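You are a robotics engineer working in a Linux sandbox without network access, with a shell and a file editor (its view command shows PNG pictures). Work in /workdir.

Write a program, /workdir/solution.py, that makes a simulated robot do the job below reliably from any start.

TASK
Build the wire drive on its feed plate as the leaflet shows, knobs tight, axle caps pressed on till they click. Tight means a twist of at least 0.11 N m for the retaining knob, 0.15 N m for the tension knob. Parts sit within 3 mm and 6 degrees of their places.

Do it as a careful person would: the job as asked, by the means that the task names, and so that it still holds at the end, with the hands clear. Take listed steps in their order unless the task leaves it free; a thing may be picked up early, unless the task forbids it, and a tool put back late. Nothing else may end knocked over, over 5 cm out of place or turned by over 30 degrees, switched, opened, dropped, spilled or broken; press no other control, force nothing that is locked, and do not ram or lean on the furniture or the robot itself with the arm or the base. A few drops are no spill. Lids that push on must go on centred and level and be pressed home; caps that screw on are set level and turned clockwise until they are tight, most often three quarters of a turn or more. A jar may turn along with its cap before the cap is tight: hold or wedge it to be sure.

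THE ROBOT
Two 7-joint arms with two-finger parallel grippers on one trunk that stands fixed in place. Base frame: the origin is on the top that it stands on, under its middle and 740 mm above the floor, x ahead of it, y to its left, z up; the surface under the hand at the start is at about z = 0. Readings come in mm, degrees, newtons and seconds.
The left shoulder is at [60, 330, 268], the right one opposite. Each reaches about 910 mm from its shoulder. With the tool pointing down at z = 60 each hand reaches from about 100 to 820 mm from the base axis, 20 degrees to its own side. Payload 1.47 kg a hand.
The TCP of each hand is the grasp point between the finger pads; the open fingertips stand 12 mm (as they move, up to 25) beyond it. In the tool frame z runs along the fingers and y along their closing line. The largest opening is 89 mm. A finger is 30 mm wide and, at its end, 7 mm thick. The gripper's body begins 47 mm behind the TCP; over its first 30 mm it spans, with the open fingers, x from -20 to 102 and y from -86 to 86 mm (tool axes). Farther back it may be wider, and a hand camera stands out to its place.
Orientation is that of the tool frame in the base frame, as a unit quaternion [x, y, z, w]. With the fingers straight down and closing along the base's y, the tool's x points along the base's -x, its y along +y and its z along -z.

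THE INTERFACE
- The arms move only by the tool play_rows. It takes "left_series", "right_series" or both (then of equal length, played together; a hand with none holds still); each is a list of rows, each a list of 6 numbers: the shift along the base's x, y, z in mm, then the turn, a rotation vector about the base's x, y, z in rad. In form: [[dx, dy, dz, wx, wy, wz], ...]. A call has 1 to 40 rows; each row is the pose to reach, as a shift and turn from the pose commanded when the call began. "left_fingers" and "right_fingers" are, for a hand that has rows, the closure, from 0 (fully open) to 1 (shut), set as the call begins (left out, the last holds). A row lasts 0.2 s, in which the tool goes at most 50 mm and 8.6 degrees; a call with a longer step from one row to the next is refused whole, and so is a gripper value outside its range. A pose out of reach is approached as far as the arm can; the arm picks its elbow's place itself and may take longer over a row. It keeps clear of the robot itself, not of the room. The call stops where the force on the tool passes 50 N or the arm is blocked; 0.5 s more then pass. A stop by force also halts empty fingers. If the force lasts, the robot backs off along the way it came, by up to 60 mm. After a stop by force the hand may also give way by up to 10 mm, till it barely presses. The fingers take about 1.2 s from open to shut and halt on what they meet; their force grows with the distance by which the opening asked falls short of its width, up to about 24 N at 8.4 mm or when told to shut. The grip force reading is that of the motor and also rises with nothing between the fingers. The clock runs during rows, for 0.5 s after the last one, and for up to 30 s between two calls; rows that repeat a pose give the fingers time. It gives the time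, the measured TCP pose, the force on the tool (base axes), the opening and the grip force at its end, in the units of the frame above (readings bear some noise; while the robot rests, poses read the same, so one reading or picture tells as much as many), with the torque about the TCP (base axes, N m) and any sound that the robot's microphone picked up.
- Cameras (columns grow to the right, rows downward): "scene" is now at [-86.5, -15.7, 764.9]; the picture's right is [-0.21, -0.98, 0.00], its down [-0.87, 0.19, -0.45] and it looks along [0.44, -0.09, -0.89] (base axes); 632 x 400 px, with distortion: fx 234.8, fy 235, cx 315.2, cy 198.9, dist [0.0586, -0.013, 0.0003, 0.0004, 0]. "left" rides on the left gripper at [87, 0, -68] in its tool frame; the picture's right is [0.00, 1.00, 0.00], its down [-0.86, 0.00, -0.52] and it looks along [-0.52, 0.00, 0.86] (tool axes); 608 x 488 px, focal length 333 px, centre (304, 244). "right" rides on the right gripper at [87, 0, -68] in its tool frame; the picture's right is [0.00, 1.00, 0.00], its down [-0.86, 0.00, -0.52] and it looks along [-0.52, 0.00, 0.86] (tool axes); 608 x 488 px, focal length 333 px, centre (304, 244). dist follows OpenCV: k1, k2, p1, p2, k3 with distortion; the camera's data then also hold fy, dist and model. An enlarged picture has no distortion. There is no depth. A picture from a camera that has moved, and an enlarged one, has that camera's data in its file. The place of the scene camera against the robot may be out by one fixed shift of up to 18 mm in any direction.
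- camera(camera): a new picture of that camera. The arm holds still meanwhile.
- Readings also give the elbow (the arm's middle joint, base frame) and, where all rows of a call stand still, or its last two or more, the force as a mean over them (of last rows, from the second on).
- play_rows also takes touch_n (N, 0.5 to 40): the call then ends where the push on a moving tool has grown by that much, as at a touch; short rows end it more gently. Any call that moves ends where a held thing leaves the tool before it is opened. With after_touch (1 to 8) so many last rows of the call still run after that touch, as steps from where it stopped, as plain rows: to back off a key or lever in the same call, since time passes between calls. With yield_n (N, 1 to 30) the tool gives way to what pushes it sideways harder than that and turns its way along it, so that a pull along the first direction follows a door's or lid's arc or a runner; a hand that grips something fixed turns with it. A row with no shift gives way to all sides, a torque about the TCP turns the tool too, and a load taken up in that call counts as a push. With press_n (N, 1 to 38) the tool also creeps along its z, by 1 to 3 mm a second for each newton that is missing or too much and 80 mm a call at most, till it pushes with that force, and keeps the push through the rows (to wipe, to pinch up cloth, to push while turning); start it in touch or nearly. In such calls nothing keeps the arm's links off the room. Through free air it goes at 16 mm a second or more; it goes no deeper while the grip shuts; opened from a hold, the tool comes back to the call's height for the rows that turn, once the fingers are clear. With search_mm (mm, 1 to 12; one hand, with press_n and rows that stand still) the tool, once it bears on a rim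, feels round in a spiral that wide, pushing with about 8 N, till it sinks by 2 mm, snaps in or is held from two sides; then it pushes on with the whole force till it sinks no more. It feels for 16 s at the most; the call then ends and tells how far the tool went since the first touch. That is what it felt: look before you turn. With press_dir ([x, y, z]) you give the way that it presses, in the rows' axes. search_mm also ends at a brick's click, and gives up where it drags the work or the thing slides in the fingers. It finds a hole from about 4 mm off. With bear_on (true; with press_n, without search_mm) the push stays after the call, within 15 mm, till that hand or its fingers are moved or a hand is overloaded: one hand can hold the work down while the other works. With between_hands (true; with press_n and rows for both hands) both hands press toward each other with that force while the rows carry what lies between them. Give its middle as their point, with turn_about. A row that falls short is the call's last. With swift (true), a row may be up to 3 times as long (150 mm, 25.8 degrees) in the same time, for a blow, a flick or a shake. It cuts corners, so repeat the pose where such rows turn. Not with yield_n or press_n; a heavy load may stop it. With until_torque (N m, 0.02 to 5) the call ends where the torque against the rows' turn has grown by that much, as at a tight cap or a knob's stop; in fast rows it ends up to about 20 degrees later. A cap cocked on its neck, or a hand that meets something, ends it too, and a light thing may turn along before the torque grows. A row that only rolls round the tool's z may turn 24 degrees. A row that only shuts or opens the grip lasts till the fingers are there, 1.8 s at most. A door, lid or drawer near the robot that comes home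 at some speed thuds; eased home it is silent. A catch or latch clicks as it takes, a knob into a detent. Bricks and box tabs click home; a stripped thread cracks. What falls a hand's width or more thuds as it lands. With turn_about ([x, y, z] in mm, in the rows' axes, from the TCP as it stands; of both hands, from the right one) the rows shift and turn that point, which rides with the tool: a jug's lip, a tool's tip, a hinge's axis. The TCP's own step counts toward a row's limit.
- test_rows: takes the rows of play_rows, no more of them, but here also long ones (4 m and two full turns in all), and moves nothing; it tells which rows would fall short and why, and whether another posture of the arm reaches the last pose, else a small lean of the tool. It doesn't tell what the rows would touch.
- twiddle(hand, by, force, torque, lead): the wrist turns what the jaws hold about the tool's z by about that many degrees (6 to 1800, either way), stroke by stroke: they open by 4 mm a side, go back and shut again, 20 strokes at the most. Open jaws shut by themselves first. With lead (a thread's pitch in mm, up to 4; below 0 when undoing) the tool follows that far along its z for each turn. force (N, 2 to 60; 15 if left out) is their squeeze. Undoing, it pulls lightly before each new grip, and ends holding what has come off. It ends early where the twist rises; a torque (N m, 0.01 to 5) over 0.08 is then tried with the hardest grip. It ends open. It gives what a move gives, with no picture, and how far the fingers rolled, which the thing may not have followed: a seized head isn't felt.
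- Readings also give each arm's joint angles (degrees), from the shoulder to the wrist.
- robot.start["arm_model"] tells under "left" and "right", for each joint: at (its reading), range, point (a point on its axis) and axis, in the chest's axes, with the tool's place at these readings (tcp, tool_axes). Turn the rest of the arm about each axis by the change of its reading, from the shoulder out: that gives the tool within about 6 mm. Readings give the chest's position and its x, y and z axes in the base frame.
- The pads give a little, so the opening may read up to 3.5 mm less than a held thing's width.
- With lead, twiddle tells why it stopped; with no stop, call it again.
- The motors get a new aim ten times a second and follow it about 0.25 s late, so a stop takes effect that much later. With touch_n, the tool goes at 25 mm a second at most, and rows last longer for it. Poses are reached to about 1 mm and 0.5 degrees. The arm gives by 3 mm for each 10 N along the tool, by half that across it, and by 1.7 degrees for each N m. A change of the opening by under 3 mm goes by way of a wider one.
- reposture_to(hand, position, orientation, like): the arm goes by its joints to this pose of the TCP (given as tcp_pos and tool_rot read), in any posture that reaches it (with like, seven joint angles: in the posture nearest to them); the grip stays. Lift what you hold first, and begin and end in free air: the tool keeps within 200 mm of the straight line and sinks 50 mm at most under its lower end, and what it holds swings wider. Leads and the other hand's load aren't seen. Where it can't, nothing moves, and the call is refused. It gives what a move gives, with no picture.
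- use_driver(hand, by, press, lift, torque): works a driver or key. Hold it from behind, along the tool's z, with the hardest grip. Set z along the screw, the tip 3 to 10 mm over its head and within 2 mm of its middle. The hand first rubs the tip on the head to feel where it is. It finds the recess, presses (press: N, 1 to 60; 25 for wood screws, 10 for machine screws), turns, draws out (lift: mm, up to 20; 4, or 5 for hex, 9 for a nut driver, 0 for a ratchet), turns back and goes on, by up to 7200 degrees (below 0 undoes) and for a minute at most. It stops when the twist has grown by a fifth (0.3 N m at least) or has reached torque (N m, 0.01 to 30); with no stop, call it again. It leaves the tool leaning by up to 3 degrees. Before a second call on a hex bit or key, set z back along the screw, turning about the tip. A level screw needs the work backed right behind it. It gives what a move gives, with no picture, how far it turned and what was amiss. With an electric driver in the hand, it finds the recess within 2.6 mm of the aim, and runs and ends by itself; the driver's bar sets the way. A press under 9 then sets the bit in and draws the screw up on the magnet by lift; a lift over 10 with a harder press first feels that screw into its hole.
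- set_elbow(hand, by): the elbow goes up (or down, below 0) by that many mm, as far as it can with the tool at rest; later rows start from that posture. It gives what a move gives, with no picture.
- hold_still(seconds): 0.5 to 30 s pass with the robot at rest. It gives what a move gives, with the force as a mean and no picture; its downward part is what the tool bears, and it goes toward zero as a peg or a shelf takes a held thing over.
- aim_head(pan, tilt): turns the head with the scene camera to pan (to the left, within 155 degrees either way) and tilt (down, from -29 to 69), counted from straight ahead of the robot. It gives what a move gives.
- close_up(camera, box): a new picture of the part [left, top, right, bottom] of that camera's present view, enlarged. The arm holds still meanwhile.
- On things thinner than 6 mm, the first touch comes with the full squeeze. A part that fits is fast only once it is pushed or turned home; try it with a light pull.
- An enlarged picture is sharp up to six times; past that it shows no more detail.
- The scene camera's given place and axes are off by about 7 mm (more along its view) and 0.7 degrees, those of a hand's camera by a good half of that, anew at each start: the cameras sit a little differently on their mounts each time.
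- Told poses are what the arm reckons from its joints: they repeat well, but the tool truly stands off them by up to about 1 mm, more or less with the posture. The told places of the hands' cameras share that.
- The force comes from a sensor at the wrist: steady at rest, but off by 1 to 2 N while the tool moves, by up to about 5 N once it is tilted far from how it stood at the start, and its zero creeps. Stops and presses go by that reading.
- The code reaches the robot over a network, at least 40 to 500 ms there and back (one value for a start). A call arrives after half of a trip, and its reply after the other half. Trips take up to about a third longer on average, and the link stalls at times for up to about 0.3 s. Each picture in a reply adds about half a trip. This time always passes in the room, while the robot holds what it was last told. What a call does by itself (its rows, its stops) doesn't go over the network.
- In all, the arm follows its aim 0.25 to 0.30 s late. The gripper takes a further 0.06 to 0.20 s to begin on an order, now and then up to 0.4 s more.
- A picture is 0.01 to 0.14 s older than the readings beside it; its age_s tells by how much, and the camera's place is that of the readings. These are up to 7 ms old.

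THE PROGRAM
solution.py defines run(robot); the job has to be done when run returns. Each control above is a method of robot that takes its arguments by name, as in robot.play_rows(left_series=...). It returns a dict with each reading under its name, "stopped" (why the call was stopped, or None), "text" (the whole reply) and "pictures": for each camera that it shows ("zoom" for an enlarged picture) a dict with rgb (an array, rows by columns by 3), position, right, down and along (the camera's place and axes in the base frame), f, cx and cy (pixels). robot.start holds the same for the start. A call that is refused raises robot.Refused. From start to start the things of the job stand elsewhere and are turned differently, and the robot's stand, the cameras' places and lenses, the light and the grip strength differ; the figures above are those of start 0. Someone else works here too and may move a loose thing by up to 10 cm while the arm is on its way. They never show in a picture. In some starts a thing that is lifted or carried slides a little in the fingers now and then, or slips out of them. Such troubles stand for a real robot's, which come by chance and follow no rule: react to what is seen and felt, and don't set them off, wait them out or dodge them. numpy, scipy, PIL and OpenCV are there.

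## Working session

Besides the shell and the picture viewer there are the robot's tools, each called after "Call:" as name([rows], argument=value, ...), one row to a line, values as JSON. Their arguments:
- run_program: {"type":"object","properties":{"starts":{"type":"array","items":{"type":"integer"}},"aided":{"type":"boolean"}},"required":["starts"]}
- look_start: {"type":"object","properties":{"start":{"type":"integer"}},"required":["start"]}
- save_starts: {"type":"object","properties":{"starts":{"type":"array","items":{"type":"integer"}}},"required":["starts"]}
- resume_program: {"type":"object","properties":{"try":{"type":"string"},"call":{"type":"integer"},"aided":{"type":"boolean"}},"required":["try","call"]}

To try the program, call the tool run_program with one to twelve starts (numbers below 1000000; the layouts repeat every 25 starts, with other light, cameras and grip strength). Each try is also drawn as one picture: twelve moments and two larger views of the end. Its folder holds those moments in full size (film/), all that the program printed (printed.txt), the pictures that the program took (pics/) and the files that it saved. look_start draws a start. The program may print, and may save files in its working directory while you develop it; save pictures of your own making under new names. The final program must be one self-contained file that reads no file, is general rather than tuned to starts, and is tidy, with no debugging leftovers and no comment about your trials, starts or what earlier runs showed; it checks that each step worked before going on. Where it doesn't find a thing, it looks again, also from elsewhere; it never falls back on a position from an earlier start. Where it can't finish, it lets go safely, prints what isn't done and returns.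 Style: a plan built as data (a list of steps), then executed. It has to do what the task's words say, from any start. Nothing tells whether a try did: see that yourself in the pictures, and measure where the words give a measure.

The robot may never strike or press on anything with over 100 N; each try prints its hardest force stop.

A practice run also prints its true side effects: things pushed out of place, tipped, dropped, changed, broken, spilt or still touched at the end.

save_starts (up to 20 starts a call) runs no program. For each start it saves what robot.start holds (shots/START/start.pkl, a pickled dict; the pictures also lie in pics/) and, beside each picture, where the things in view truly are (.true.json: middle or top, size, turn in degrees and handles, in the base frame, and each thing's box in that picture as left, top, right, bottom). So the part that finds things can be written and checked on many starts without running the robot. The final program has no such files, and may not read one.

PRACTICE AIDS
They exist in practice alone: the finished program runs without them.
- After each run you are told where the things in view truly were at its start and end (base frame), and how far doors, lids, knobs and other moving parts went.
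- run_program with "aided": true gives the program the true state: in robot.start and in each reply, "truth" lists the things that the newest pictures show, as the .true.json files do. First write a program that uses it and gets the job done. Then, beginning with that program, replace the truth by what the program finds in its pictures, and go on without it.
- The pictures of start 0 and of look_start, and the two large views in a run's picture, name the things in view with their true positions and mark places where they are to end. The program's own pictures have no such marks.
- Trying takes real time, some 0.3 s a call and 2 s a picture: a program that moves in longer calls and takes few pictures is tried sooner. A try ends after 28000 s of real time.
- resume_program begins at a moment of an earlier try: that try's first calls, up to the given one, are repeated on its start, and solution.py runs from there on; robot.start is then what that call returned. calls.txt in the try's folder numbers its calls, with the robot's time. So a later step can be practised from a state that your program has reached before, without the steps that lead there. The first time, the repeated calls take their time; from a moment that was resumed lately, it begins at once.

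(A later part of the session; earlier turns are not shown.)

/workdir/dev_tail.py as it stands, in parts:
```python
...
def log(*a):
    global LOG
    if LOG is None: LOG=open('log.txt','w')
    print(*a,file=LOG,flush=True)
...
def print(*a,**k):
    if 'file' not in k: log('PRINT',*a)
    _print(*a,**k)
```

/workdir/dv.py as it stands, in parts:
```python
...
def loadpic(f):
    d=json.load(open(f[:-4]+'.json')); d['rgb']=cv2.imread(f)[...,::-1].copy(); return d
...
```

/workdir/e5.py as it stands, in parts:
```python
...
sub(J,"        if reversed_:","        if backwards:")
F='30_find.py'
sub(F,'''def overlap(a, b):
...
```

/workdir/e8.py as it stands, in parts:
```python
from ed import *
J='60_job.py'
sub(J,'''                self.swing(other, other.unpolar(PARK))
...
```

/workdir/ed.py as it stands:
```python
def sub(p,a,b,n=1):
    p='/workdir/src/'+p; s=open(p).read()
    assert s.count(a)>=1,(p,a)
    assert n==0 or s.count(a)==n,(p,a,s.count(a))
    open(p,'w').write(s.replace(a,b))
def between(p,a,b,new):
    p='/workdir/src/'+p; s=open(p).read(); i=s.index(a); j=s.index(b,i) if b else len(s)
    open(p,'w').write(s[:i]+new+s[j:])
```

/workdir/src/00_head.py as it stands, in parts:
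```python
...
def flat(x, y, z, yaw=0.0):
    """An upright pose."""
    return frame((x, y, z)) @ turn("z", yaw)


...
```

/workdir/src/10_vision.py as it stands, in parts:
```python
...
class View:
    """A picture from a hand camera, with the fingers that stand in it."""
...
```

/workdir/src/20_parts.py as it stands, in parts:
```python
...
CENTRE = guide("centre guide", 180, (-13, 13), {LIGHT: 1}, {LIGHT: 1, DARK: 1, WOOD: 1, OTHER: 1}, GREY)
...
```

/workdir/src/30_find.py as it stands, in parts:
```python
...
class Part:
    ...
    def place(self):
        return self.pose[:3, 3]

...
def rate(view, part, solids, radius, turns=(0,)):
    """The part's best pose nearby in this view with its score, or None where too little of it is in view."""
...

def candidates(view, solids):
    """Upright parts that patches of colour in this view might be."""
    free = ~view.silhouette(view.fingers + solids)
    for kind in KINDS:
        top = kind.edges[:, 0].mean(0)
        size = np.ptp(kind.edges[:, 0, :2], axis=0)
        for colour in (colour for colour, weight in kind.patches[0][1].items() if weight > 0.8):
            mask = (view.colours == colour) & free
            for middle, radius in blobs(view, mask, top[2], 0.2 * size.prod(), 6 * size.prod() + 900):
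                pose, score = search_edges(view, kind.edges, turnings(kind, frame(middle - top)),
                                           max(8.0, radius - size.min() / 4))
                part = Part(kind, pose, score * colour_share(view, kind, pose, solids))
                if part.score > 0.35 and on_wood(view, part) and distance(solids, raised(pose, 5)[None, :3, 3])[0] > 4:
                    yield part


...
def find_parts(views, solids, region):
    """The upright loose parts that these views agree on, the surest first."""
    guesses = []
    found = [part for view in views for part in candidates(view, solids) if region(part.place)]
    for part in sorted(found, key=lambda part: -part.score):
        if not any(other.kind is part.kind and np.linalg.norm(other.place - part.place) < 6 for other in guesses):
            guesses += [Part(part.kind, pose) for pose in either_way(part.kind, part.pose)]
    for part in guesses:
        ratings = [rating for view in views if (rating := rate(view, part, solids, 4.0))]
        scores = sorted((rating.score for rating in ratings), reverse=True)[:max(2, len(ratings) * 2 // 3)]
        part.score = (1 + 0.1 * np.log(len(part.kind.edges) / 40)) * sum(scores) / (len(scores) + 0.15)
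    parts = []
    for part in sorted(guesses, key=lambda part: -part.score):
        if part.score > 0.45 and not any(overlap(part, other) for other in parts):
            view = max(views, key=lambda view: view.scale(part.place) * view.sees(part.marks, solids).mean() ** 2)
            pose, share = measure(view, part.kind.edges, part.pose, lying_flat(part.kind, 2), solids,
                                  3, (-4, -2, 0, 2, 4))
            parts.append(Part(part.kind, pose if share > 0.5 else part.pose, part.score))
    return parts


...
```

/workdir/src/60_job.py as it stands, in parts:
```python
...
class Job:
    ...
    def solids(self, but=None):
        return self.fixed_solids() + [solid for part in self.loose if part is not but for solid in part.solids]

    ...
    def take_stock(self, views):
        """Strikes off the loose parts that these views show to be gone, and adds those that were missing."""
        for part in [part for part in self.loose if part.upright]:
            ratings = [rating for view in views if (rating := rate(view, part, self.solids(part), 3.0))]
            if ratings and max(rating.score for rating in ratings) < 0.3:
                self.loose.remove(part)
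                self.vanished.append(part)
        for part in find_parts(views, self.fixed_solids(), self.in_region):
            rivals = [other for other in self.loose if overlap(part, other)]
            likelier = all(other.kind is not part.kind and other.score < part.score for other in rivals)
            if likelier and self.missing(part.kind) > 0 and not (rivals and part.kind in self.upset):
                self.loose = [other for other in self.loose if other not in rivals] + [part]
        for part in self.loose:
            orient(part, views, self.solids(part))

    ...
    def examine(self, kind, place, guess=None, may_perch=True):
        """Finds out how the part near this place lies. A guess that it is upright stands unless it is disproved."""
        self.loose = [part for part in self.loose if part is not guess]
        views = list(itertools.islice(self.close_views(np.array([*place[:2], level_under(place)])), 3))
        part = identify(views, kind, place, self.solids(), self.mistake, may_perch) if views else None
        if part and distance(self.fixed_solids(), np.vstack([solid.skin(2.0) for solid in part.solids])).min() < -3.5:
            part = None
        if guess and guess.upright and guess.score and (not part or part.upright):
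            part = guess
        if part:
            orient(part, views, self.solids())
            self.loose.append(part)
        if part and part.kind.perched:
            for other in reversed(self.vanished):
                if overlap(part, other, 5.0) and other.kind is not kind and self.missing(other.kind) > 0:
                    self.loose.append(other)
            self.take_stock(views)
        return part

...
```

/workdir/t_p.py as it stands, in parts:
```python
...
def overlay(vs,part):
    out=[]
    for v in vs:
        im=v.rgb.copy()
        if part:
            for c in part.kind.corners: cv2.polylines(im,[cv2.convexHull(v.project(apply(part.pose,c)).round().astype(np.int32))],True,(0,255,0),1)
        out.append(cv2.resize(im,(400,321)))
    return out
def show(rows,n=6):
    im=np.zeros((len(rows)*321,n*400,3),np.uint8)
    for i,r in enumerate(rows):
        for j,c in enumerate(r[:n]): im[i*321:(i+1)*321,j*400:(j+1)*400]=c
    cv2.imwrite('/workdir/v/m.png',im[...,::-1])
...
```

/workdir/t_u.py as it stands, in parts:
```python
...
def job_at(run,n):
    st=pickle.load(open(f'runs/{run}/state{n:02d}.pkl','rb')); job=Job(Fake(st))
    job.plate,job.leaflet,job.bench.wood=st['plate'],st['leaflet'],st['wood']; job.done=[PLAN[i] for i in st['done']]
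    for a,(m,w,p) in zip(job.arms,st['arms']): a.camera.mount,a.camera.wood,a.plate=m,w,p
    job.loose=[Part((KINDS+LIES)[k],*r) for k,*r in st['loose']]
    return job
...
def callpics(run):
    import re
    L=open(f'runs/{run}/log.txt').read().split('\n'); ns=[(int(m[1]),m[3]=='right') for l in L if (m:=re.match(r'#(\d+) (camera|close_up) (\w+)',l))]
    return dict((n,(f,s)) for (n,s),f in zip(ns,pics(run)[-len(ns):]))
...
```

```bash
cd /workdir && cat src/35_fallen.py; cat t_u.py; cat dv.py
```

```text
# ---------------------------------------------------------------- parts that have fallen over

@dataclass(eq=False)
class Lie(Shape):
    """A way in which a part may lie. A turn about its y axis brings the part nearer to upright."""
    whole: Kind
    tilt: float            # from upright
    least_turn: float      # that makes it drop into its next lie
    spin: float = 0.0      # about its own axis, before the tilt
    next_tilt: float = 0.0
    perched: bool = False

    def __post_init__(self):
        tilted = turn("y", -self.tilt) @ turn("z", self.spin)
        points = apply(tilted, np.vstack(self.whole.corners))
        self.rest = frame((-(points[:, 0].min() + points[:, 0].max()) / 2, 0, -points[:, 2].min())) @ tilted
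        self.solids = placed(self.whole.solids, self.rest)
        self.name = self.whole.name
        self.period = 0 if self.tilt == 180 and not self.whole.period else 360

    @property
    def next(self):
        return next((lie for lie in LIES if (lie.whole, lie.spin, lie.tilt) == (self.whole, self.spin, self.next_tilt)),
                    self.whole)


LIES = [*(Lie(LEVER, 90, 55, spin) for spin in (-90, 90)),
        *(Lie(kind, *lie) for kind in NOSED for lie in ((90, 85, 90), (90, 80, 0), (45, 40, 180))),
        Lie(CENTRE, 90, 85, 90), Lie(CENTRE, 72, 60),
        *(Lie(kind, 90, 50) for kind in (GEAR, PINION, DRIVE_ROLLER, PRESSURE_ROLLER)),
        Lie(PINION, 116, 80), Lie(PINION, 180, 50, next_tilt=116),
        Lie(CAP, 90, 55), Lie(CAP, 180, 70, next_tilt=90),
        Lie(RETAINING_KNOB, 90, 55), Lie(RETAINING_KNOB, 180, 75, next_tilt=90),
        Lie(TENSION_KNOB, 90, 85), Lie(TENSION_KNOB, 180, 70, next_tilt=90),
        Lie(GUARD, 90, 60, -90), Lie(GUARD, 180, 60, -90, next_tilt=90), Lie(GUARD, 44, 40, 90)]
BORES = {CAP: 3.5, RETAINING_KNOB: 2.5}      # these parts have the same outline either way up
PERCHED_GAIN = 1.08        # how much better than any lie on the bench a free pose must fit, to be believed
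LEAST_SHARPNESS = 0.043    # of the outline of a real thing


def whole_pose(part):
    return part.pose if part.upright else part.pose @ part.kind.rest


def perched_part(kind, pose, level):
    """A part in any pose on or above this level."""
    x, y, z = pose[:3, 2]
    yaw, tilt = np.degrees([np.arctan2(-y, -x), np.arctan2(np.hypot(x, y), z)])
    lie = Lie(kind, tilt, np.inf, yaw_of(turn("y", tilt) @ turn("z", -yaw) @ pose), perched=True)
    pose = pose @ np.linalg.inv(lie.rest)
    return Part(lie, at_height(pose, max(pose[2, 3], level)))


def level_under(place):
    """The height of the plate for a place above that, else that of the bench."""
    return PLATE_HEIGHT * (place[2] > PLATE_HEIGHT - 8)


class Outline:
    """Judges poses of a part of one kind by the colours that a view shows inside and just outside its outline.

    What the known solids cover is left out, except for the part's own colours on things that it may have fallen on.
    Where the part cannot be mistaken for it, the bare plate counts as wood.
    """

    def __init__(self, view, kind, solids, level):
        self.view, self.level, self.colours = view, level, view.colours.copy()
        self.weights = np.zeros((1 + len(kind.solids), KNOWN + 1))
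        for weights, solid in zip(self.weights[1:], kind.solids):
            coat = {OTHER: 0, WOOD: -1, KNOWN: 0, **solid.coat}
            weights[:] = [coat.get(colour, -0.5) for colour in range(KNOWN + 1)]
        self.weights[0] = -0.5 * (self.weights.max(0) == 1)
        self.colours[(view.colours == WOOD) & (np.log(view.smooth[..., 1] + 8) < view.camera.wood[2] - 1.1)] = SHADE
        beside, others = [], []
        for solid in solids:
            (beside if solid.coat and level_under(solid.pose[:3, 3]) == level else others).append(solid.grown(1.0))
        known = view.silhouette(beside)
        covered = view.silhouette(others) & ~(known & bool(level)) | view.silhouette(view.fingers)
        for colour in np.flatnonzero(self.weights[0]):
            known &= (self.colours != colour) | view.silhouette([solid for solid in beside if colour in solid.coat])
        self.colours[known | covered] = KNOWN
        if level and not kind.pale:
            things = view.silhouette([solid for solid in beside if solid.coat is not PLATE_TOP])
            self.colours[known & ~covered & ~things & (view.colours == LIGHT)] = WOOD

    def blobs(self):
        mask = cv2.morphologyEx((self.weights[0] < 0)[self.colours].astype(np.uint8), cv2.MORPH_OPEN, np.ones((5, 5)))
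        return [middle for middle, _ in blobs(self.view, mask, self.level + 10, 80, 4500)]

    def judge(self, shape, pose):
        """The area in mm2 that speaks for this pose less that against it, and that which ought to speak for it."""
        scale = self.view.scale([*apply(pose, shape.middle)[:2], self.level + 10])
        points = sorted(enumerate(apply(pose, corners) for corners in shape.corners),
                        key=lambda pair: -np.linalg.norm(pair[1].mean(0) - self.view.eye))
        hulls = [(index, self.view.project(corners)) for index, corners in points]
        pixels = np.vstack([hull for _, hull in hulls])
        window = [pixels.min(0) - 3 * scale, pixels.max(0) + 3 * scale]
        low, high = np.clip(window, 0, self.colours.shape[::-1]).astype(int)
        colours = self.colours[low[1]:high[1], low[0]:high[0]]
        if not colours.size:
            return np.zeros(2)
        labels = np.zeros(colours.shape, np.uint8)
        for index, hull in hulls:
            cv2.fillConvexPoly(labels, cv2.convexHull(np.round((hull - low) * 8).astype(np.int32)), index + 1, shift=3)
        counts = np.bincount((labels * (KNOWN + 1) + colours).ravel(), minlength=self.weights.size)
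        counts = counts.reshape(self.weights.shape)
        return np.array([(counts * self.weights).sum(), counts[1:].sum() - 0.7 * counts[1:, KNOWN].sum()]) / scale ** 2

    def sharpness(self, part):
        """For each pixel of the part's outline in view, how sharp an edge there is close by; a shadow has none."""
        inside = self.view.silhouette(part.solids).astype(np.uint8)
        border = (cv2.dilate(inside, np.ones((3, 3))) > inside) & (self.colours != KNOWN)
        scale = self.view.scale(part.middle)
        fine, coarse = (cv2.GaussianBlur(np.log(self.view.smooth + 20), (0, 0), scale * blur) for blur in (0.25, 0.6))
        return cv2.dilate(np.abs(fine - coarse).mean(2), np.ones(2 * [2 * int(1.5 * scale) + 1]))[border]


def fit_outline(outlines, shape, pose, step, last_step, free=False):
    """Shifts and turns the pose, on its level or freely, by ever smaller steps to where the views agree best with it.

    Gives a part whose score is the area that speaks for it, and the share that this is of its outline.
    """
    def judged(pose):
        return (*sum(outline.judge(shape, pose) for outline in outlines), pose)

    ways = np.diag([1, 1, 1, 3, 3, 3])[range(6) if free else [0, 1, 5] if shape.period else [0, 1]]
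    best = judged(pose)
    while step >= last_step:
        middle = frame(apply(best[-1], shape.middle))
        poses = [middle @ twist(step * way) @ np.linalg.inv(middle) @ best[-1] for way in (*ways, *-ways)]
        better = max(map(judged, poses), key=lambda fit: fit[0])
        best, step = (better, step) if better[0] > best[0] else (best, step / 2)
    area, whole, pose = best
    return Part(shape, pose, area), area / max(whole, 100.0 * len(outlines))


def bore_evidence(view, part, solids):
    """Above 0 where a bore shows in the end of the part that its pose has at the bottom, or none in the other end."""
    kind, pose, evidence = part.kind.whole, whole_pose(part), 0.0
    for z, outward in ((0, -1), (kind.height, 1)):
        points = [apply(pose, ring(radius, z)) for radius in (BORES[kind] / 2, BORES[kind] + 3.5)]
        ray = view.eye - points[0].mean(0)
        facing = outward * pose[:3, 2] @ ray / np.linalg.norm(ray)
        if facing > 0.25 and view.sees(np.vstack(points), solids).all():
            inner, outer = (np.median(view.sample(view.project(spots)).sum(1)) + 10 for spots in points)
            evidence += outward * facing * np.clip(4 * (inner / outer - 0.72), -1, 1)
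    return evidence


def flat_fits(outlines, kind, place):
    """Parts of this kind that lie flat near this place in all sorts of ways, each with the share that speaks for it."""
    def fitted(shape, place, yaw, step, last_step):
        pose = flat(*place[:2], outlines[0].level, yaw) @ frame(shape.middle * (-1, -1, 0))
        return fit_outline(outlines, shape, pose, step, last_step)

    for shape in [kind] + [lie for lie in LIES if lie.whole is kind]:
        rough = sorted((fitted(shape, place, yaw, 6, 3)[0] for yaw in range(0, shape.period or 1, 30)),
                       key=lambda part: -part.score)
        starts = [(guess.middle, yaw_of(guess.pose)) for guess in rough[:len(outlines)]]
        for start in starts + [(starts[0][0], starts[0][1] + 180)] * (shape.period == 360):
            yield fitted(shape, *start, 2, 0.25)


def suspects(view, kind, solids, level, region):
    """The places on this level where the view may show a part of this kind, the likeliest first."""
    outline = Outline(view, kind, solids, level)
    rated = [(max(share for _, share in flat_fits([outline], kind, spot)), spot)
             for spot in filter(region, outline.blobs())]
    log('   SUSPECTS', kind.name, [(round(float(share), 2), spot.round().tolist()) for share, spot in rated])
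    return [spot for share, spot in sorted(rated, key=lambda pair: -pair[0]) if share > 0.4]


def identify(views, kind, place, solids, mistake, may_perch):
    """How a part of this kind lies near this place, judged by its outline in these enlarged views. Or None.

    An answer that repeats the `mistake` must be clearly better than the next.
    """
    def merit(part):
        bore = np.sign(sum(bore_evidence(view, part, solids) for view in views)) if kind in BORES else 0
        again = bool(mistake) and mistake.kind is part.kind and np.linalg.norm(mistake.middle - part.middle) < 4
        return part.score * (1 + 0.02 * part.upright + 0.03 * bore - 0.15 * again)

    level = level_under(place)
    outlines = [Outline(view, kind, solids, level) for view in views]
    fits = sorted(flat_fits(outlines, kind, place), key=lambda fit: -merit(fit[0]))
    log('   IDENTIFY', kind.name, len(views), [(getattr(p.kind,'tilt',0), getattr(p.kind,'spin',0), round(yaw_of(p.pose)), round(merit(p)), round(float(q), 2)) for p, q in fits[:5]])
    part, share = fits[0]
    if level or may_perch and len(views) > 1:
        free, free_share = max((fit_outline(outlines, kind, whole_pose(start), 4, 0.25, free=True)
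                                for start, _ in fits[:10]), key=lambda fit: fit[0].score)
        log('   FREE gain %.3f share %.2f' % (free.score / max(part.score, 1), free_share), (free.middle - part.middle).round(1), np.degrees(np.arccos(free.pose[2, 2])).round(), perched_part(kind, free.pose, -99).place.round(1))
        if share <= 0.5 or free.score > PERCHED_GAIN * part.score:
            part, share = perched_part(kind, free.pose, level), free_share
        elif level:
            part = perched_part(kind, whole_pose(part), level)
    sharpness = np.percentile(np.concatenate([[0], *(outline.sharpness(part) for outline in outlines)]), 35)
    log('   SHARP %.3f share %.2f' % (sharpness, share))
    return Part(part.kind, part.pose, 1.0) if share > 0.5 and (level or sharpness > LEAST_SHARPNESS) else None
from t_p import *
import sys
def job_at(run,n):
    st=pickle.load(open(f'runs/{run}/state{n:02d}.pkl','rb')); job=Job(Fake(st))
    job.plate,job.leaflet,job.bench.wood=st['plate'],st['leaflet'],st['wood']; job.done=[PLAN[i] for i in st['done']]
    for a,(m,w,p) in zip(job.arms,st['arms']): a.camera.mount,a.camera.wood,a.plate=m,w,p
    job.loose=[Part((KINDS+LIES)[k],*r) for k,*r in st['loose']]
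    return job
PAL=np.array([(255,0,255),(150,100,50),(255,0,0),(255,140,0),(255,255,0),(0,200,0),(0,0,255),(255,255,255),(60,60,60),(90,50,90),(0,160,160)],np.uint8)
def crop(v,im,place,r=150):
    c=v.project(place); s=v.scale(place)*r
    M=np.array([[200/s,0,200-c[0]*200/s],[0,200/s,160-c[1]*200/s]]); return cv2.warpAffine(im,M,(400,321))
def callpics(run):
    import re
    L=open(f'runs/{run}/log.txt').read().split('\n'); ns=[(int(m[1]),m[3]=='right') for l in L if (m:=re.match(r'#(\d+) (camera|close_up) (\w+)',l))]
    return dict((n,(f,s)) for (n,s),f in zip(ns,pics(run)[-len(ns):]))
if __name__=='__main__':
    run='047_start5'; job=job_at(run,5); P=callpics(run); rows=[[],[]]
    job.loose=[p for p in job.loose if not(p.kind is GEAR and p.place[1]>0)]
    for n in (262,264,266,272):
        f,s=P[n]; v=View(loadpic(f),job.arms[s].camera)
        print(suspects(v,GEAR,job.solids(),50.,job.in_region))
        o=Outline(v,GEAR,job.solids(),50.)
        rows[0].append(crop(v,v.rgb,job.plate[:3,3])); rows[1].append(crop(v,PAL[o.colours],job.plate[:3,3]))
    show(rows,4)
import glob,json,pickle,os
exec(''.join(open(f).read() for f in sorted(glob.glob('/workdir/src/*.py'))))
def loadpic(f):
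    d=json.load(open(f[:-4]+'.json')); d['rgb']=cv2.imread(f)[...,::-1].copy(); return d
def draw(view,edges,ok=None,im=None,k=1):
    if im is None: im=cv2.resize(view.rgb,None,fx=k,fy=k,interpolation=cv2.INTER_CUBIC).copy()
    for i,p in enumerate(view.project(edges[:,0])):
        if abs(p).max()<5000: cv2.circle(im,(int(((p[0]+.5)*k-.5)*16),int(((p[1]+.5)*k-.5)*16)),14,(0,255,0) if ok is None or ok[i] else (255,0,255),-1,cv2.LINE_AA,4)
    return im
from mont import mont
np.set_printoptions(suppress=True,precision=2,linewidth=170)
def log(*a): print(*a)
```

```bash
cd /workdir && ls runs/048_start3 | head -20; cat t_p.py; cat > t_z.py <<'E'
from t_u import *
run='048_start3'; job=job_at(run,3); P=callpics(run)
print([(p.kind.name,p.place.round().tolist(),round(p.score,2)) for p in job.loose])
job.loose=[p for p in job.loose if p.kind is not CENTRE]
for calls,pl in (((221,223,225),(386.45,440.55)),((262,265,273),(584,35.4))):
    vs=[View(loadpic(P[n][0]),job.arms[P[n][1]].camera) for n in calls]
    for yaw in (-131.65,-41.65,-87,3):
        g=Part(CENTRE,flat(*pl,0,yaw),0.5)
        print(pl,yaw,[None if not (r:=rate(v,g,job.solids(),5.0)) else round(r.score,2) for v in vs])
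    for p in job.loose:
        if np.linalg.norm(p.place[:2]-pl)<80: print('  real',p.kind.name,p.place.round(),[None if not (r:=rate(v,p,job.solids(p),5.0)) else round(r.score,2) for v in vs])
E
python3 t_z.py
```

```text
calls.txt
film
film.png
log.txt
m001.jpg
m002.jpg
m003.jpg
m004.jpg
m005.jpg
m006.jpg
m007.jpg
m008.jpg
m009.jpg
m010.jpg
m011.jpg
m012.jpg
m013.jpg
m014.jpg
m015.jpg
m016.jpg
from t_re import *
def V(run,job,n,side,opening=88.8):
    f=next(f for f in pics(run) if num(f)==n); return View(loadpic(f),job.arms[side].camera,opening)
def overlay(vs,part):
    out=[]
    for v in vs:
        im=v.rgb.copy()
        if part:
            for c in part.kind.corners: cv2.polylines(im,[cv2.convexHull(v.project(apply(part.pose,c)).round().astype(np.int32))],True,(0,255,0),1)
        out.append(cv2.resize(im,(400,321)))
    return out
def show(rows,n=6):
    im=np.zeros((len(rows)*321,n*400,3),np.uint8)
    for i,r in enumerate(rows):
        for j,c in enumerate(r[:n]): im[i*321:(i+1)*321,j*400:(j+1)*400]=c
    cv2.imwrite('/workdir/v/m.png',im[...,::-1])
if __name__=='__main__':
    run='046_start21'; job=job_of(0,d='runs/'+run); v=V(run,job,74,1,28); p=[p for p in job.parts(LEVER) if p.place[1]>0][0]
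    print([round(measure(v,LEVER.edges,pose,lying_flat(LEVER,2),job.solids(p),8,(-6,-3,0,3,6))[1],2) for pose in either_way(LEVER,p.pose)])
    rows=[]
    run='046_start34'; job=job_of(0,d='runs/'+run); job.loose=[p for p in job.loose if p.kind is not LEVER]
    print([(p.kind.name,p.place) for p in job.loose if np.linalg.norm(p.place[:2]-(390,200))<80])
    for ns in ((157,160,162),(174,176,179),(231,233,235)):
        vs=[V(run,job,n,0) for n in ns]
        t=time.time(); p=identify(vs,LEVER,np.array([392,208,10]),job.solids(),None,True); print(time.time()-t, p.kind.tilt,p.kind.spin,p.place); rows.append(overlay(vs,p))
    run='046_start37'; job=job_of(0,d='runs/'+run); job.loose=[p for p in job.loose if p.kind is not LEVER]
    for ns in ((91,95),(99,101,103),(111,113,116),(116,123,125)):
        vs=[V(run,job,n,1) for n in ns]; place=np.mean([v.on_level(np.array([304.,244]),10) for v in vs],0)
        for kind in (RETAINING_KNOB,GEAR,CENTRE):
            dv.log=lambda *a:'SHARP' in a[0] and print(*a,end=' ')
            p=identify(vs,kind,place,job.solids(),None,True); print(ns,kind.name,place.round(),p and (p.kind.perched,p.middle))
            if p: rows.append(overlay(vs,p))
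    show(rows[:12],3)
[('pressure roller', [357.0, -27.0, 0.0], np.float64(1.08)), ('drive roller', [175.0, 221.0, 0.0], np.float64(1.02)), ('drive roller', [390.0, 247.0, 0.0], np.float64(1.02)), ('pressure roller', [534.0, 539.0, 0.0], np.float64(1.01)), ('gear guard', [505.0, 319.0, 0.0], np.float64(0.96)), ('tension knob', [231.0, 319.0, 0.0], np.float64(0.88)), ('axle cap', [394.0, 317.0, 0.0], np.float64(0.85)), ('outlet guide', [420.0, 21.0, 0.0], np.float64(0.84)), ('tension knob', [543.0, 130.0, 0.0], np.float64(0.83)), ('motor pinion', [392.0, 472.0, 0.0], np.float64(0.83)), ('carrier gear', [136.0, 27.0, -0.0], np.float64(0.83)), ('axle cap', [503.0, 4.0, 0.0], np.float64(0.81)), ('carrier gear', [357.0, 381.0, 0.0], np.float64(0.81)), ('retaining knob', [409.0, -129.0, 0.0], np.float64(0.8)), ('retaining knob', [176.0, 345.0, 0.0], np.float64(0.75)), ('centre guide', [404.0, 454.0, 0.0], np.float64(0.62))]
(386.45, 440.55) -131.65 [0.07, 0.0, 0.0]
(386.45, 440.55) -41.65 [0.21, 0.0, 0.0]
(386.45, 440.55) -87 [0.43, 0.0, 0.0]
(386.45, 440.55) 3 [0.18, 0.0, 0.0]
  real motor pinion [392. 472.   0.] [0.95, 0.81, 0.9]
  real carrier gear [357. 381.   0.] [None, 0.78, None]
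(584, 35.4) -131.65 [0.1, 0.0, 0.14]
(584, 35.4) -41.65 [0.15, 0.0, 0.1]
(584, 35.4) -87 [0.41, 0.0, 0.37]
(584, 35.4) 3 [0.07, 0.0, 0.06]
```

```bash
cd /workdir && cat > t_z.py <<'E'
from t_u import *
run='048_start3'; job=job_at(run,3); P=callpics(run)
rows=[]
for calls in ((221,223,225),(262,265,273),(254,256,258)):
    vs=[View(loadpic(P[n][0]),job.arms[P[n][1]].camera) for n in calls]
    rows.append(overlay(vs,None))
show(rows,3)
E
python3 t_z.py
```

```text
(no output)
```

View /workdir/v/m.png

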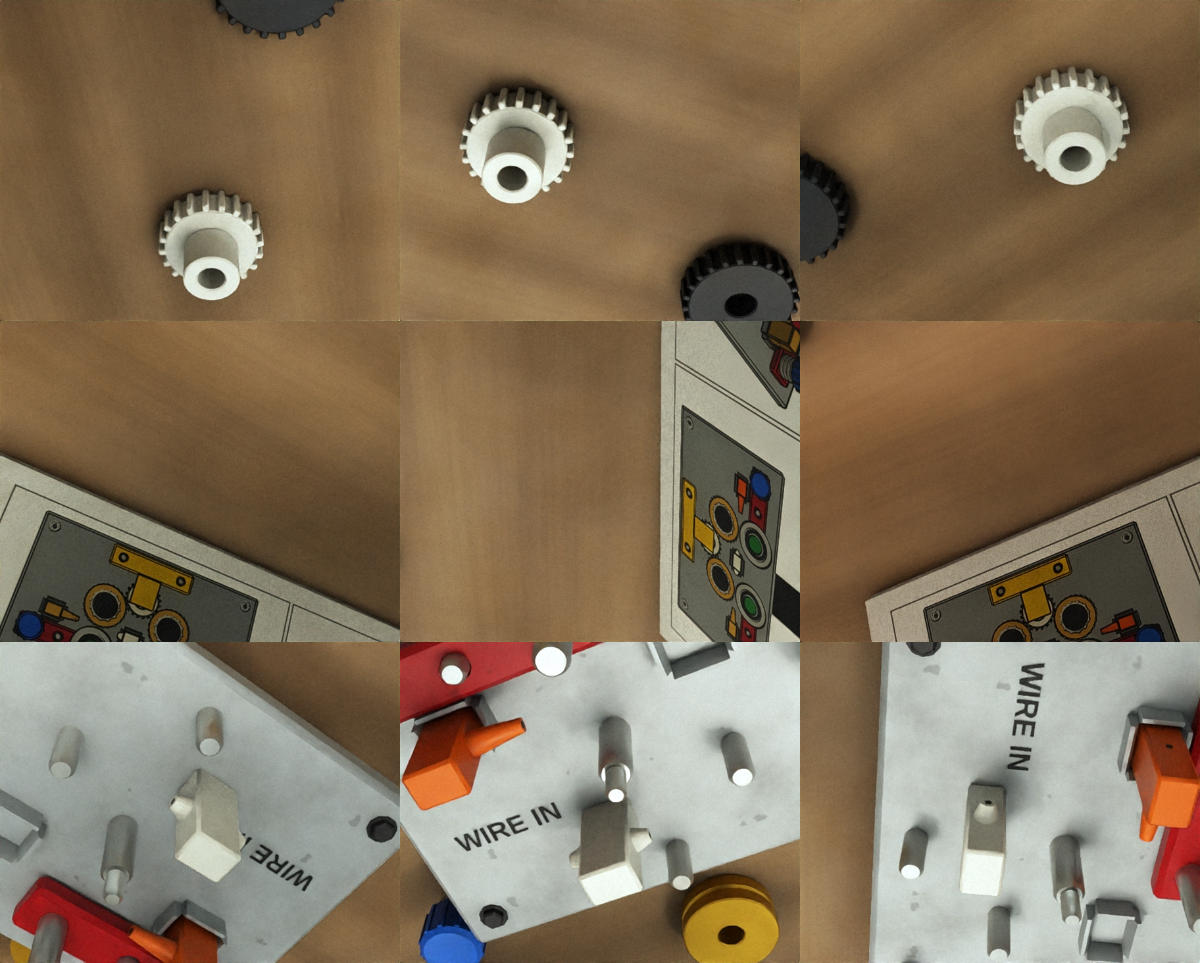

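```bash
cd /workdir && cat > e11.py <<'E'
from ed import *
sub('60_job.py','''"""Finds out how the part near this place lies. A guess that it is upright stands unless it is disproved."""''',
 '''"""Finds out how the part near this place lies. A guess that it is upright stands if the views bear it out."""''')
sub('60_job.py','''        if guess and guess.upright and guess.score and (not part or part.upright):
            part = guess
''','''        if guess and guess.upright and guess.score:
            if part.upright if part else np.median(scores(views, guess, self.solids(), 5.0) or [1]) > 0.45:
                part = guess
''')
sub('60_job.py','''            ratings = [rating for view in views if (rating := rate(view, part, self.solids(part), 3.0))]
            if ratings and max(rating.score for rating in ratings) < 0.3:
''','''            if max(scores(views, part, self.solids(part), 3.0), default=1) < 0.3:
''')
sub('30_find.py','''def candidates(view, solids):''','''def scores(views, part, solids, radius):
    """The part's scores in those views that show enough of it."""
    return [rating.score for view in views if (rating := rate(view, part, solids, radius))]


def candidates(view, solids):''')
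sub('30_find.py','''        ratings = [rating for view in views if (rating := rate(view, part, solids, 4.0))]
        scores = sorted((rating.score for rating in ratings), reverse=True)[:max(2, len(ratings) * 2 // 3)]
        part.score = (1 + 0.1 * np.log(len(part.kind.edges) / 40)) * sum(scores) / (len(scores) + 0.15)
''','''        ranked = sorted(scores(views, part, solids, 4.0), reverse=True)
        best = ranked[:max(2, len(ranked) * 2 // 3)]
        part.score = (1 + 0.1 * np.log(len(part.kind.edges) / 40)) * sum(best) / (len(best) + 0.15)
''')
E
python3 e11.py && grep -n "scores" src/*.py && cat t_q.py && cat build.sh && (time python3 t_q.py) 2>&1 | tail -50
```

```text
src/10_vision.py:200:        scores = (wanted @ windows.reshape(len(wanted), -1)).real / max(usable.sum(), 0.6 * len(edges))
src/10_vision.py:201:        if scores.max() > best[0]:
src/10_vision.py:202:            row, column = divmod(scores.argmax(), side)
src/10_vision.py:205:            best = (float(scores.max()), frame(there - here) @ pose)
src/30_find.py:163:def scores(views, part, solids, radius):
src/30_find.py:164:    """The part's scores in those views that show enough of it."""
src/30_find.py:200:        ranked = sorted(scores(views, part, solids, 4.0), reverse=True)
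src/60_job.py:113:            if max(scores(views, part, self.solids(part), 3.0), default=1) < 0.3:
src/60_job.py:251:            if part.upright if part else np.median(scores(views, guess, self.solids(), 5.0) or [1]) > 0.45:
from t_p import *
import re,sys
def cases(run):
    L=open(f'runs/{run}/log.txt').read().split('\n'); fs=pics(run); k=0; seen=[]; st=None
    ncam=sum(bool(re.match(r'#\d+ (camera|close_up)',l)) for l in L); fs=fs[-ncam:]
    for l in L:
        if m:=re.match(r'== state (\d+)',l): st=int(m[1])
        if m:=re.match(r'#\d+ (camera|close_up) (\w+)',l): seen.append((fs[k],m[2]=='right')); k+=1
        if (m:=re.match(r' +IDENTIFY (.*?) (\d) (.*)',l)) and 'zoom' in seen[-1][0]:
            yield run,st,m[1],seen[-int(m[2]):],m[3][:28]
def one(c):
    run,st,kind,fs,old=c; kind=next(q for q in KINDS if q.name==kind); out=[]; dv.log=lambda *a:out.append(' '.join(map(str,a)))
    st=pickle.load(open(f'runs/{run}/state{st:02d}.pkl','rb')); job=Job(Fake(st))
    job.plate,job.leaflet=st['plate'],st['leaflet']; job.done=[PLAN[i] for i in st['done']]
    for a,(m,w,p) in zip(job.arms,st['arms']): a.camera.mount,a.camera.wood,a.plate=m,w,p
    vs=[View(loadpic(f),job.arms[s].camera) for f,s in fs]
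    place=np.mean([v.on_level(np.array([304.,244]),10) for v in vs],0)
    job.loose=[p for p in (Part((KINDS+LIES)[k],*r) for k,*r in st['loose']) if p.kind.whole is not kind or np.linalg.norm(p.middle-place)>90]
    p=identify(vs,kind,place,job.solids(),None,True)
    return f"{run[1:]:12}{kind.name[:9]:10}{old:29}|{out[0][out[0].index('['):][:27]:27}{''.join(o[2:] for o in out[1:])} {p and p.kind.perched}"
if __name__=='__main__':
    import multiprocessing as mp; cv2.setNumThreads(1)
    cs=[c for run in ('042_start2','042_start7','044_start11','044_start2','045_start13','045_start14','045_start3','045_start8') for c in cases(run)]
    with mp.Pool(2) as P:
        for r in P.imap(one,cs): print(r,flush=True)
#!/bin/bash
cd /workdir
if [ "$1" = dev ]; then cat src/*.py dev_tail.py ${2:-dev_main.py} > solution.py; else cat src/*.py | grep -v "^ *log(" > solution.py; fi
python3 -m py_compile solution.py && wc -l solution.py
42_start2   motor pin [(116, 0.0, -75, 633, np.flo |[(116, 0.0, -76, 594, 0.89) SHARP 0.091 share 0.89 False
42_start7   pressure  [(0, 0, 168, 4345, np.float6 |[(0, 0, 168, 4059, 0.75), ( FREE gain 1.006 share 0.76 [ 0.  0. -1.] 2.0 [ 247.2 -458.4   -1.5] SHARP 0.082 share 0.75 False
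42_start7   pressure  [(0, 0, -146, 3717, np.float |[(0, 0, -146, 3469, 0.76),  FREE gain 1.003 share 0.76 [ 0.   0.  -0.2] 0.0 [ 397.5 -148.    -0.2] SHARP 0.074 share 0.76 False
42_start7   inlet gui [(90, 0, -6, 1911, np.float6 |[(90, 0, -6, 1789, 0.86), ( FREE gain 1.007 share 0.88 [ 0.   0.  -0.5] 89.0 [202.6 475.7  -0.8] SHARP 0.064 share 0.86 False
42_start7   inlet gui [(90, 0, -60, 1915, np.float |[(90, 0, 120, 1790, 0.87),  FREE gain 1.009 share 0.89 [ 0.   0.  -0.5] 91.0 [359.3 460.5  -1. ] SHARP 0.064 share 0.87 False
42_start7   inlet gui [(0, 0, 121, 1832, np.float6 |[(0, 0, 121, 1716, 0.84), ( FREE gain 1.003 share 0.84 [ 0.   0.  -0.5] 0.0 [280.  414.6  -0.5] SHARP 0.066 share 0.84 False
44_start11  motor pin [(0, 0, 0, 2580, np.float64( |[(0, 0, 0, 2414, 0.86), (11 FREE gain 1.000 share 0.86 [0. 0. 0.] 0.0 [441.3 174.9   0. ] SHARP 0.173 share 0.86 False
44_start11  drive rol [(0, 0, 0, 4368, np.float64( |[(0, 0, 0, 4080, 0.96), (90 FREE gain 1.008 share 0.97 [-0.  -0.2 -0.5] 1.0 [ 416.1 -280.2   -0.7] SHARP 0.065 share 0.96 False
44_start11  pressure  [(0, 0, 0, 2973, np.float64( |[(0, 0, 0, 2782, 0.66), (90 FREE gain 1.003 share 0.66 [-0.2  0.  -0.5] 1.0 [ 369.  -147.2   -0.8] SHARP 0.082 share 0.66 False
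44_start11  axle cap  [(0, 0, 0, 1024, np.float64( |[(0, 0, 0, 960, 0.87), (180 FREE gain 1.008 share 0.88 [ 0.   0.  -0.7] 1.0 [411.6 261.7  -0.9] SHARP 0.087 share 0.87 False
44_start11  axle cap  [(180, 0.0, 0, 1003, np.floa |[(180, 0.0, 0, 939, 0.87),  FREE gain 1.008 share 0.88 [ 0.   0.  -0.5] 180.0 [ 391.9 -149.5   -0.5] SHARP 0.071 share 0.87 False
44_start11  axle cap  [(90, 0.0, -90, 907, np.floa |[(90, 0.0, -90, 849, 0.83), FREE gain 1.015 share 0.85 [-0.   0.  -0.5] 88.0 [ 379.1 -204.8   -0.8] SHARP 0.097 share 0.83 False
44_start11  axle cap  [(0, 0, 0, 1016, np.float64( |[(0, 0, 0, 950, 0.86), (180 FREE gain 1.016 share 0.88 [ 0.  -0.2 -1. ] 0.0 [ 400.2 -204.2   -1. ] SHARP 0.092 share 0.86 False
44_start11  retaining [(0, 0, 0, 2117, np.float64( |[(0, 0, 0, 1980, 0.88), (18 FREE gain 1.017 share 0.90 [ 0.  -0.  -0.8] 3.0 [476.8 -93.4  -1.5] SHARP 0.145 share 0.88 False
44_start11  retaining [(180, 0.0, 0, 2058, np.floa |[(180, 0.0, 0, 1925, 0.87), FREE gain 1.022 share 0.90 [ 0. -0. -1.] 178.0 [ 428.7 -160.7   -1.4] SHARP 0.141 share 0.87 False
44_start11  retaining [(90, 0.0, -89, 1731, np.flo |[(90, 0.0, -90, 1620, 0.82) FREE gain 1.016 share 0.84 [ 0.   0.  -1.2] 91.0 [ 359.1 -222.6   -1.3] SHARP 0.146 share 0.82 False
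44_start11  retaining [(180, 0.0, 0, 2062, np.floa |[(180, 0.0, 0, 1929, 0.88), FREE gain 1.018 share 0.90 [-0.2  0.3 -1. ] 1.0 [ 353.  -250.8   -1.2] SHARP 0.136 share 0.88 False
44_start11  retaining [(90, 0.0, -89, 1744, np.flo |[(90, 0.0, -89, 1633, 0.82) FREE gain 1.013 share 0.85 [ 0.  0. -1.] 91.0 [ 319.8 -224.3   -1.2] SHARP 0.153 share 0.82 False
44_start11  retaining [(0, 0, 0, 2087, np.float64( |[(0, 0, 0, 1952, 0.87), (18 FREE gain 1.018 share 0.89 [-0.   0.3 -1. ] 4.0 [ 299.7 -195.4   -1.8] SHARP 0.143 share 0.87 False
44_start11  tension k [(0, 0, 0, 1861, np.float64( |[(0, 0, 0, 1741, 0.66), (90 FREE gain 1.034 share 0.69 [ 0.   0.  -1.2] 2.0 [ 365.7 -265.    -1.5] SHARP 0.102 share 0.66 False
44_start11  tension k [(0, 0, 0, 1918, np.float64( |[(0, 0, 0, 1796, 0.68), (90 FREE gain 1.040 share 0.71 [ 0.5 -0.  -1.5] 2.0 [ 359.6 -219.4   -1.8] SHARP 0.099 share 0.68 False
44_start11  tension k [(0, 0, 0, 1935, np.float64( |[(0, 0, 0, 1810, 0.68), (90 FREE gain 1.027 share 0.71 [ 0.5  0.  -1.2] 2.0 [ 360.7 -221.6   -1.5] SHARP 0.094 share 0.68 False
44_start11  gear guar [(0, 0, 90, 9362, np.float64 |[(0, 0, 90, 8770, 0.92), (0 FREE gain 1.008 share 0.94 [-0.2  0.  -1. ] 2.0 [ 260.2 -191.3   -1.6] SHARP 0.069 share 0.92 False
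44_start2   motor pin [(180, 0.0, 0, 2033, np.floa |[(180, 0.0, 0, 1898, 0.65), FREE gain 1.194 share 0.95 [-2.3 -3.   8.7] 64.0 [258.  333.7   0.9] SHARP 0.124 share 0.95 True
44_start2   motor pin [(180, 0.0, 0, 2034, np.floa |[(180, 0.0, 0, 1901, 0.65), FREE gain 1.189 share 0.94 [-2.2 -3.3  8.5] 64.0 [258.  333.8   0.7] SHARP 0.129 share 0.94 True
44_start2   motor pin [(90, 0.0, 50, 2471, np.floa |[(90, 0.0, 50, 2307, 0.89), FREE gain 1.007 share 0.89 [-0.  -0.   0.8] 89.0 [261.6 334.    0.6] SHARP 0.118 share 0.89 False
44_start2   motor pin [(90, 0.0, -119, 2342, np.fl |[(90, 0.0, -119, 2191, 0.84 FREE gain 1.004 share 0.85 [-0.  -0.  -0.5] 90.0 [ 379.5 -238.3   -0.5] SHARP 0.123 share 0.84 False
44_start2   motor pin [(0, 0, 0, 2656, np.float64( |[(0, 0, 0, 2484, 0.88), (11 FREE gain 1.004 share 0.89 [ 0.  0. -1.] 0.0 [ 200.5 -158.9   -1. ] SHARP 0.164 share 0.88 False
44_start2   drive rol [(0, 0, 0, 4257, np.float64( |[(0, 0, 0, 3981, 0.94), (90 FREE gain 1.013 share 0.96 [ 0.   0.  -0.8] 1.0 [395.9 -79.1  -1. ] SHARP 0.077 share 0.94 False
44_start2   pressure  [(0, 0, 0, 2920, np.float64( |[(0, 0, 0, 2732, 0.64), (90 FREE gain 1.002 share 0.65 [ 0.  0. -0.] 6.0 [ 382.7 -210.9   -2. ] SHARP 0.084 share 0.64 False
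45_start13  centre gu [(0, 0, 2, 1371, 0.67), (0,  |[(0, 0, 4, 1283, 0.68), (0, FREE gain 1.006 share 0.69 [ 0.  -0.2 -0.2] 1.0 [ 340.5 -219.5   -0.4] SHARP 0.085 share 0.68 False
45_start13  carrier g [(0, 0, 0, 3529, 0.92), (90, |[(0, 0, 0, 3302, 0.92), (90 FREE gain 1.005 share 0.93 [ 0.2  0.  -0.5] 3.0 [ 451.4 -269.8   -1.5] SHARP 0.161 share 0.92 False
45_start13  carrier g [(0, 0, 0, 3501, 0.93), (90, |[(0, 0, 0, 3276, 0.92), (90 FREE gain 1.005 share 0.93 [ 0.3 -0.  -0.5] 2.0 [ 436.4 -184.3   -1. ] SHARP 0.152 share 0.92 False
45_start13  pressure  [(0, 0, 0, 3313, 0.73), (90, |[(0, 0, 0, 3102, 0.73), (90 FREE gain 1.001 share 0.73 [0.  0.  0.2] 0.0 [ 613.1 -342.3    0.2] SHARP 0.067 share 0.73 False
45_start13  pressure  [(0, 0, 0, 3288, 0.73), (90, |[(0, 0, 0, 3078, 0.73), (90 FREE gain 1.005 share 0.73 [0.  0.  0.2] 2.0 [ 560.6 -425.6   -0.3] SHARP 0.077 share 0.73 False
45_start13  axle cap  [(180, 0.0, 0, 1005, 0.92),  |[(180, 0.0, 0, 616, 0.78),  FREE gain 1.004 share 0.79 [ 0.  -0.  -0.5] 178.0 [367.6  62.1  -0.8] SHARP 0.058 share 0.78 False
45_start13  axle cap  [(90, 0.0, 88, 923, 0.86), ( |[(90, 0.0, 88, 865, 0.86),  FREE gain 1.003 share 0.87 [0. 0. 0.] 92.0 [439.6 243.9  -0.2] SHARP 0.070 share 0.86 False
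45_start13  axle cap  [(0, 0, 0, 1015, 0.86), (180 |[(0, 0, 0, 952, 0.86), (180 FREE gain 1.007 share 0.87 [ 0.   0.  -0.5] 2.0 [440.5 242.7  -0.7] SHARP 0.073 share 0.86 False
45_start14  outlet gu [(0, 0, 53, 1747, 0.8), (0,  |[(0, 0, 52, 1633, 0.81), (0 FREE gain 1.003 share 0.82 [ 0.  -0.  -0.2] 1.0 [ 422.8 -199.    -0.4] SHARP 0.083 share 0.81 False
45_start14  carrier g [(0, 0, 0, 3573, 0.93), (90, |[(0, 0, 0, 3339, 0.93), (90 FREE gain 1.002 share 0.94 [ 0.   0.  -0.5] 3.0 [481.5 371.6  -1.5] SHARP 0.161 share 0.93 False
45_start3   pressure  [(90, 90, -146, 3899, 0.79), |[(90, 90, -146, 3659, 0.79) FREE gain 1.035 share 0.82 [ 0.   0.3 -1.2] 87.0 [ 679.1 -269.8   -2.1] SHARP 0.075 share 0.79 False
45_start3   pressure  [(0, 0, 32, 4316, 0.75), (0, |[(0, 0, 31, 4046, 0.75), (0 FREE gain 1.010 share 0.77 [-0.   0.  -1.2] 2.0 [ 226.9 -130.1   -1.9] SHARP 0.077 share 0.75 False
45_start8   pressure  [(0, 0, -70, 4264, 0.76), (0 |[(0, 0, -70, 4079, 0.76), ( FREE gain 1.010 share 0.78 [ 0.  0. -1.] 1.0 [311.9 391.7  -1.3] SHARP 0.071 share 0.76 False
45_start8   pressure  [(0, 0, 180, 4313, 0.71), (0 |[(0, 0, 180, 4049, 0.71), ( FREE gain 1.001 share 0.71 [ 0.   0.  -0.2] 1.0 [198.9 -19.3  -0.4] SHARP 0.102 share 0.71 False
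45_start8   pressure  [(0, 0, 153, 4190, 0.74), (0 |[(0, 0, 153, 3921, 0.73), ( FREE gain 1.022 share 0.77 [ 0.2 -0.2 -1.5] 2.0 [227.2  43.2  -2.2] SHARP 0.088 share 0.73 False
45_start8   pressure  [(0, 0, 151, 4208, 0.74), (0 |[(0, 0, 152, 3939, 0.74), ( FREE gain 1.017 share 0.76 [ 0.   0.  -1.3] 1.0 [219.6  47.5  -1.6] SHARP 0.091 share 0.74 False

real	1m44.985s
user	3m24.901s
sys	0m1.723s
```

```bash
cd /workdir && sed -i 's/def scores(views/def scores_of(views/; s/sorted(scores(views/sorted(scores_of(views/' src/30_find.py && sed -i 's/max(scores(views/max(scores_of(views/; s/np.median(scores(views/np.median(scores_of(views/' src/60_job.py && grep -n "scores_of" src/*.py && ./build.sh && cp -r src src_bak9 && cp solution.py final_v2.py && awk 'length>120' solution.py | wc -l && python3 -m pyflakes solution.py 2>&1 | head; grep -n "log(" solution.py | grep -v "np.log" ; df -h /workdir | tail -1
```

```text
src/30_find.py:163:def scores_of(views, part, solids, radius):
src/30_find.py:200:        ranked = sorted(scores_of(views, part, solids, 4.0), reverse=True)
src/60_job.py:113:            if max(scores_of(views, part, self.solids(part), 3.0), default=1) < 0.3:
src/60_job.py:251:            if part.upright if part else np.median(scores_of(views, guess, self.solids(), 5.0) or [1]) > 0.45:
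2210 solution.py
0
python3.13: No module named pyflakes
/dev/vda        252G  8.2G   74G  11% /
```

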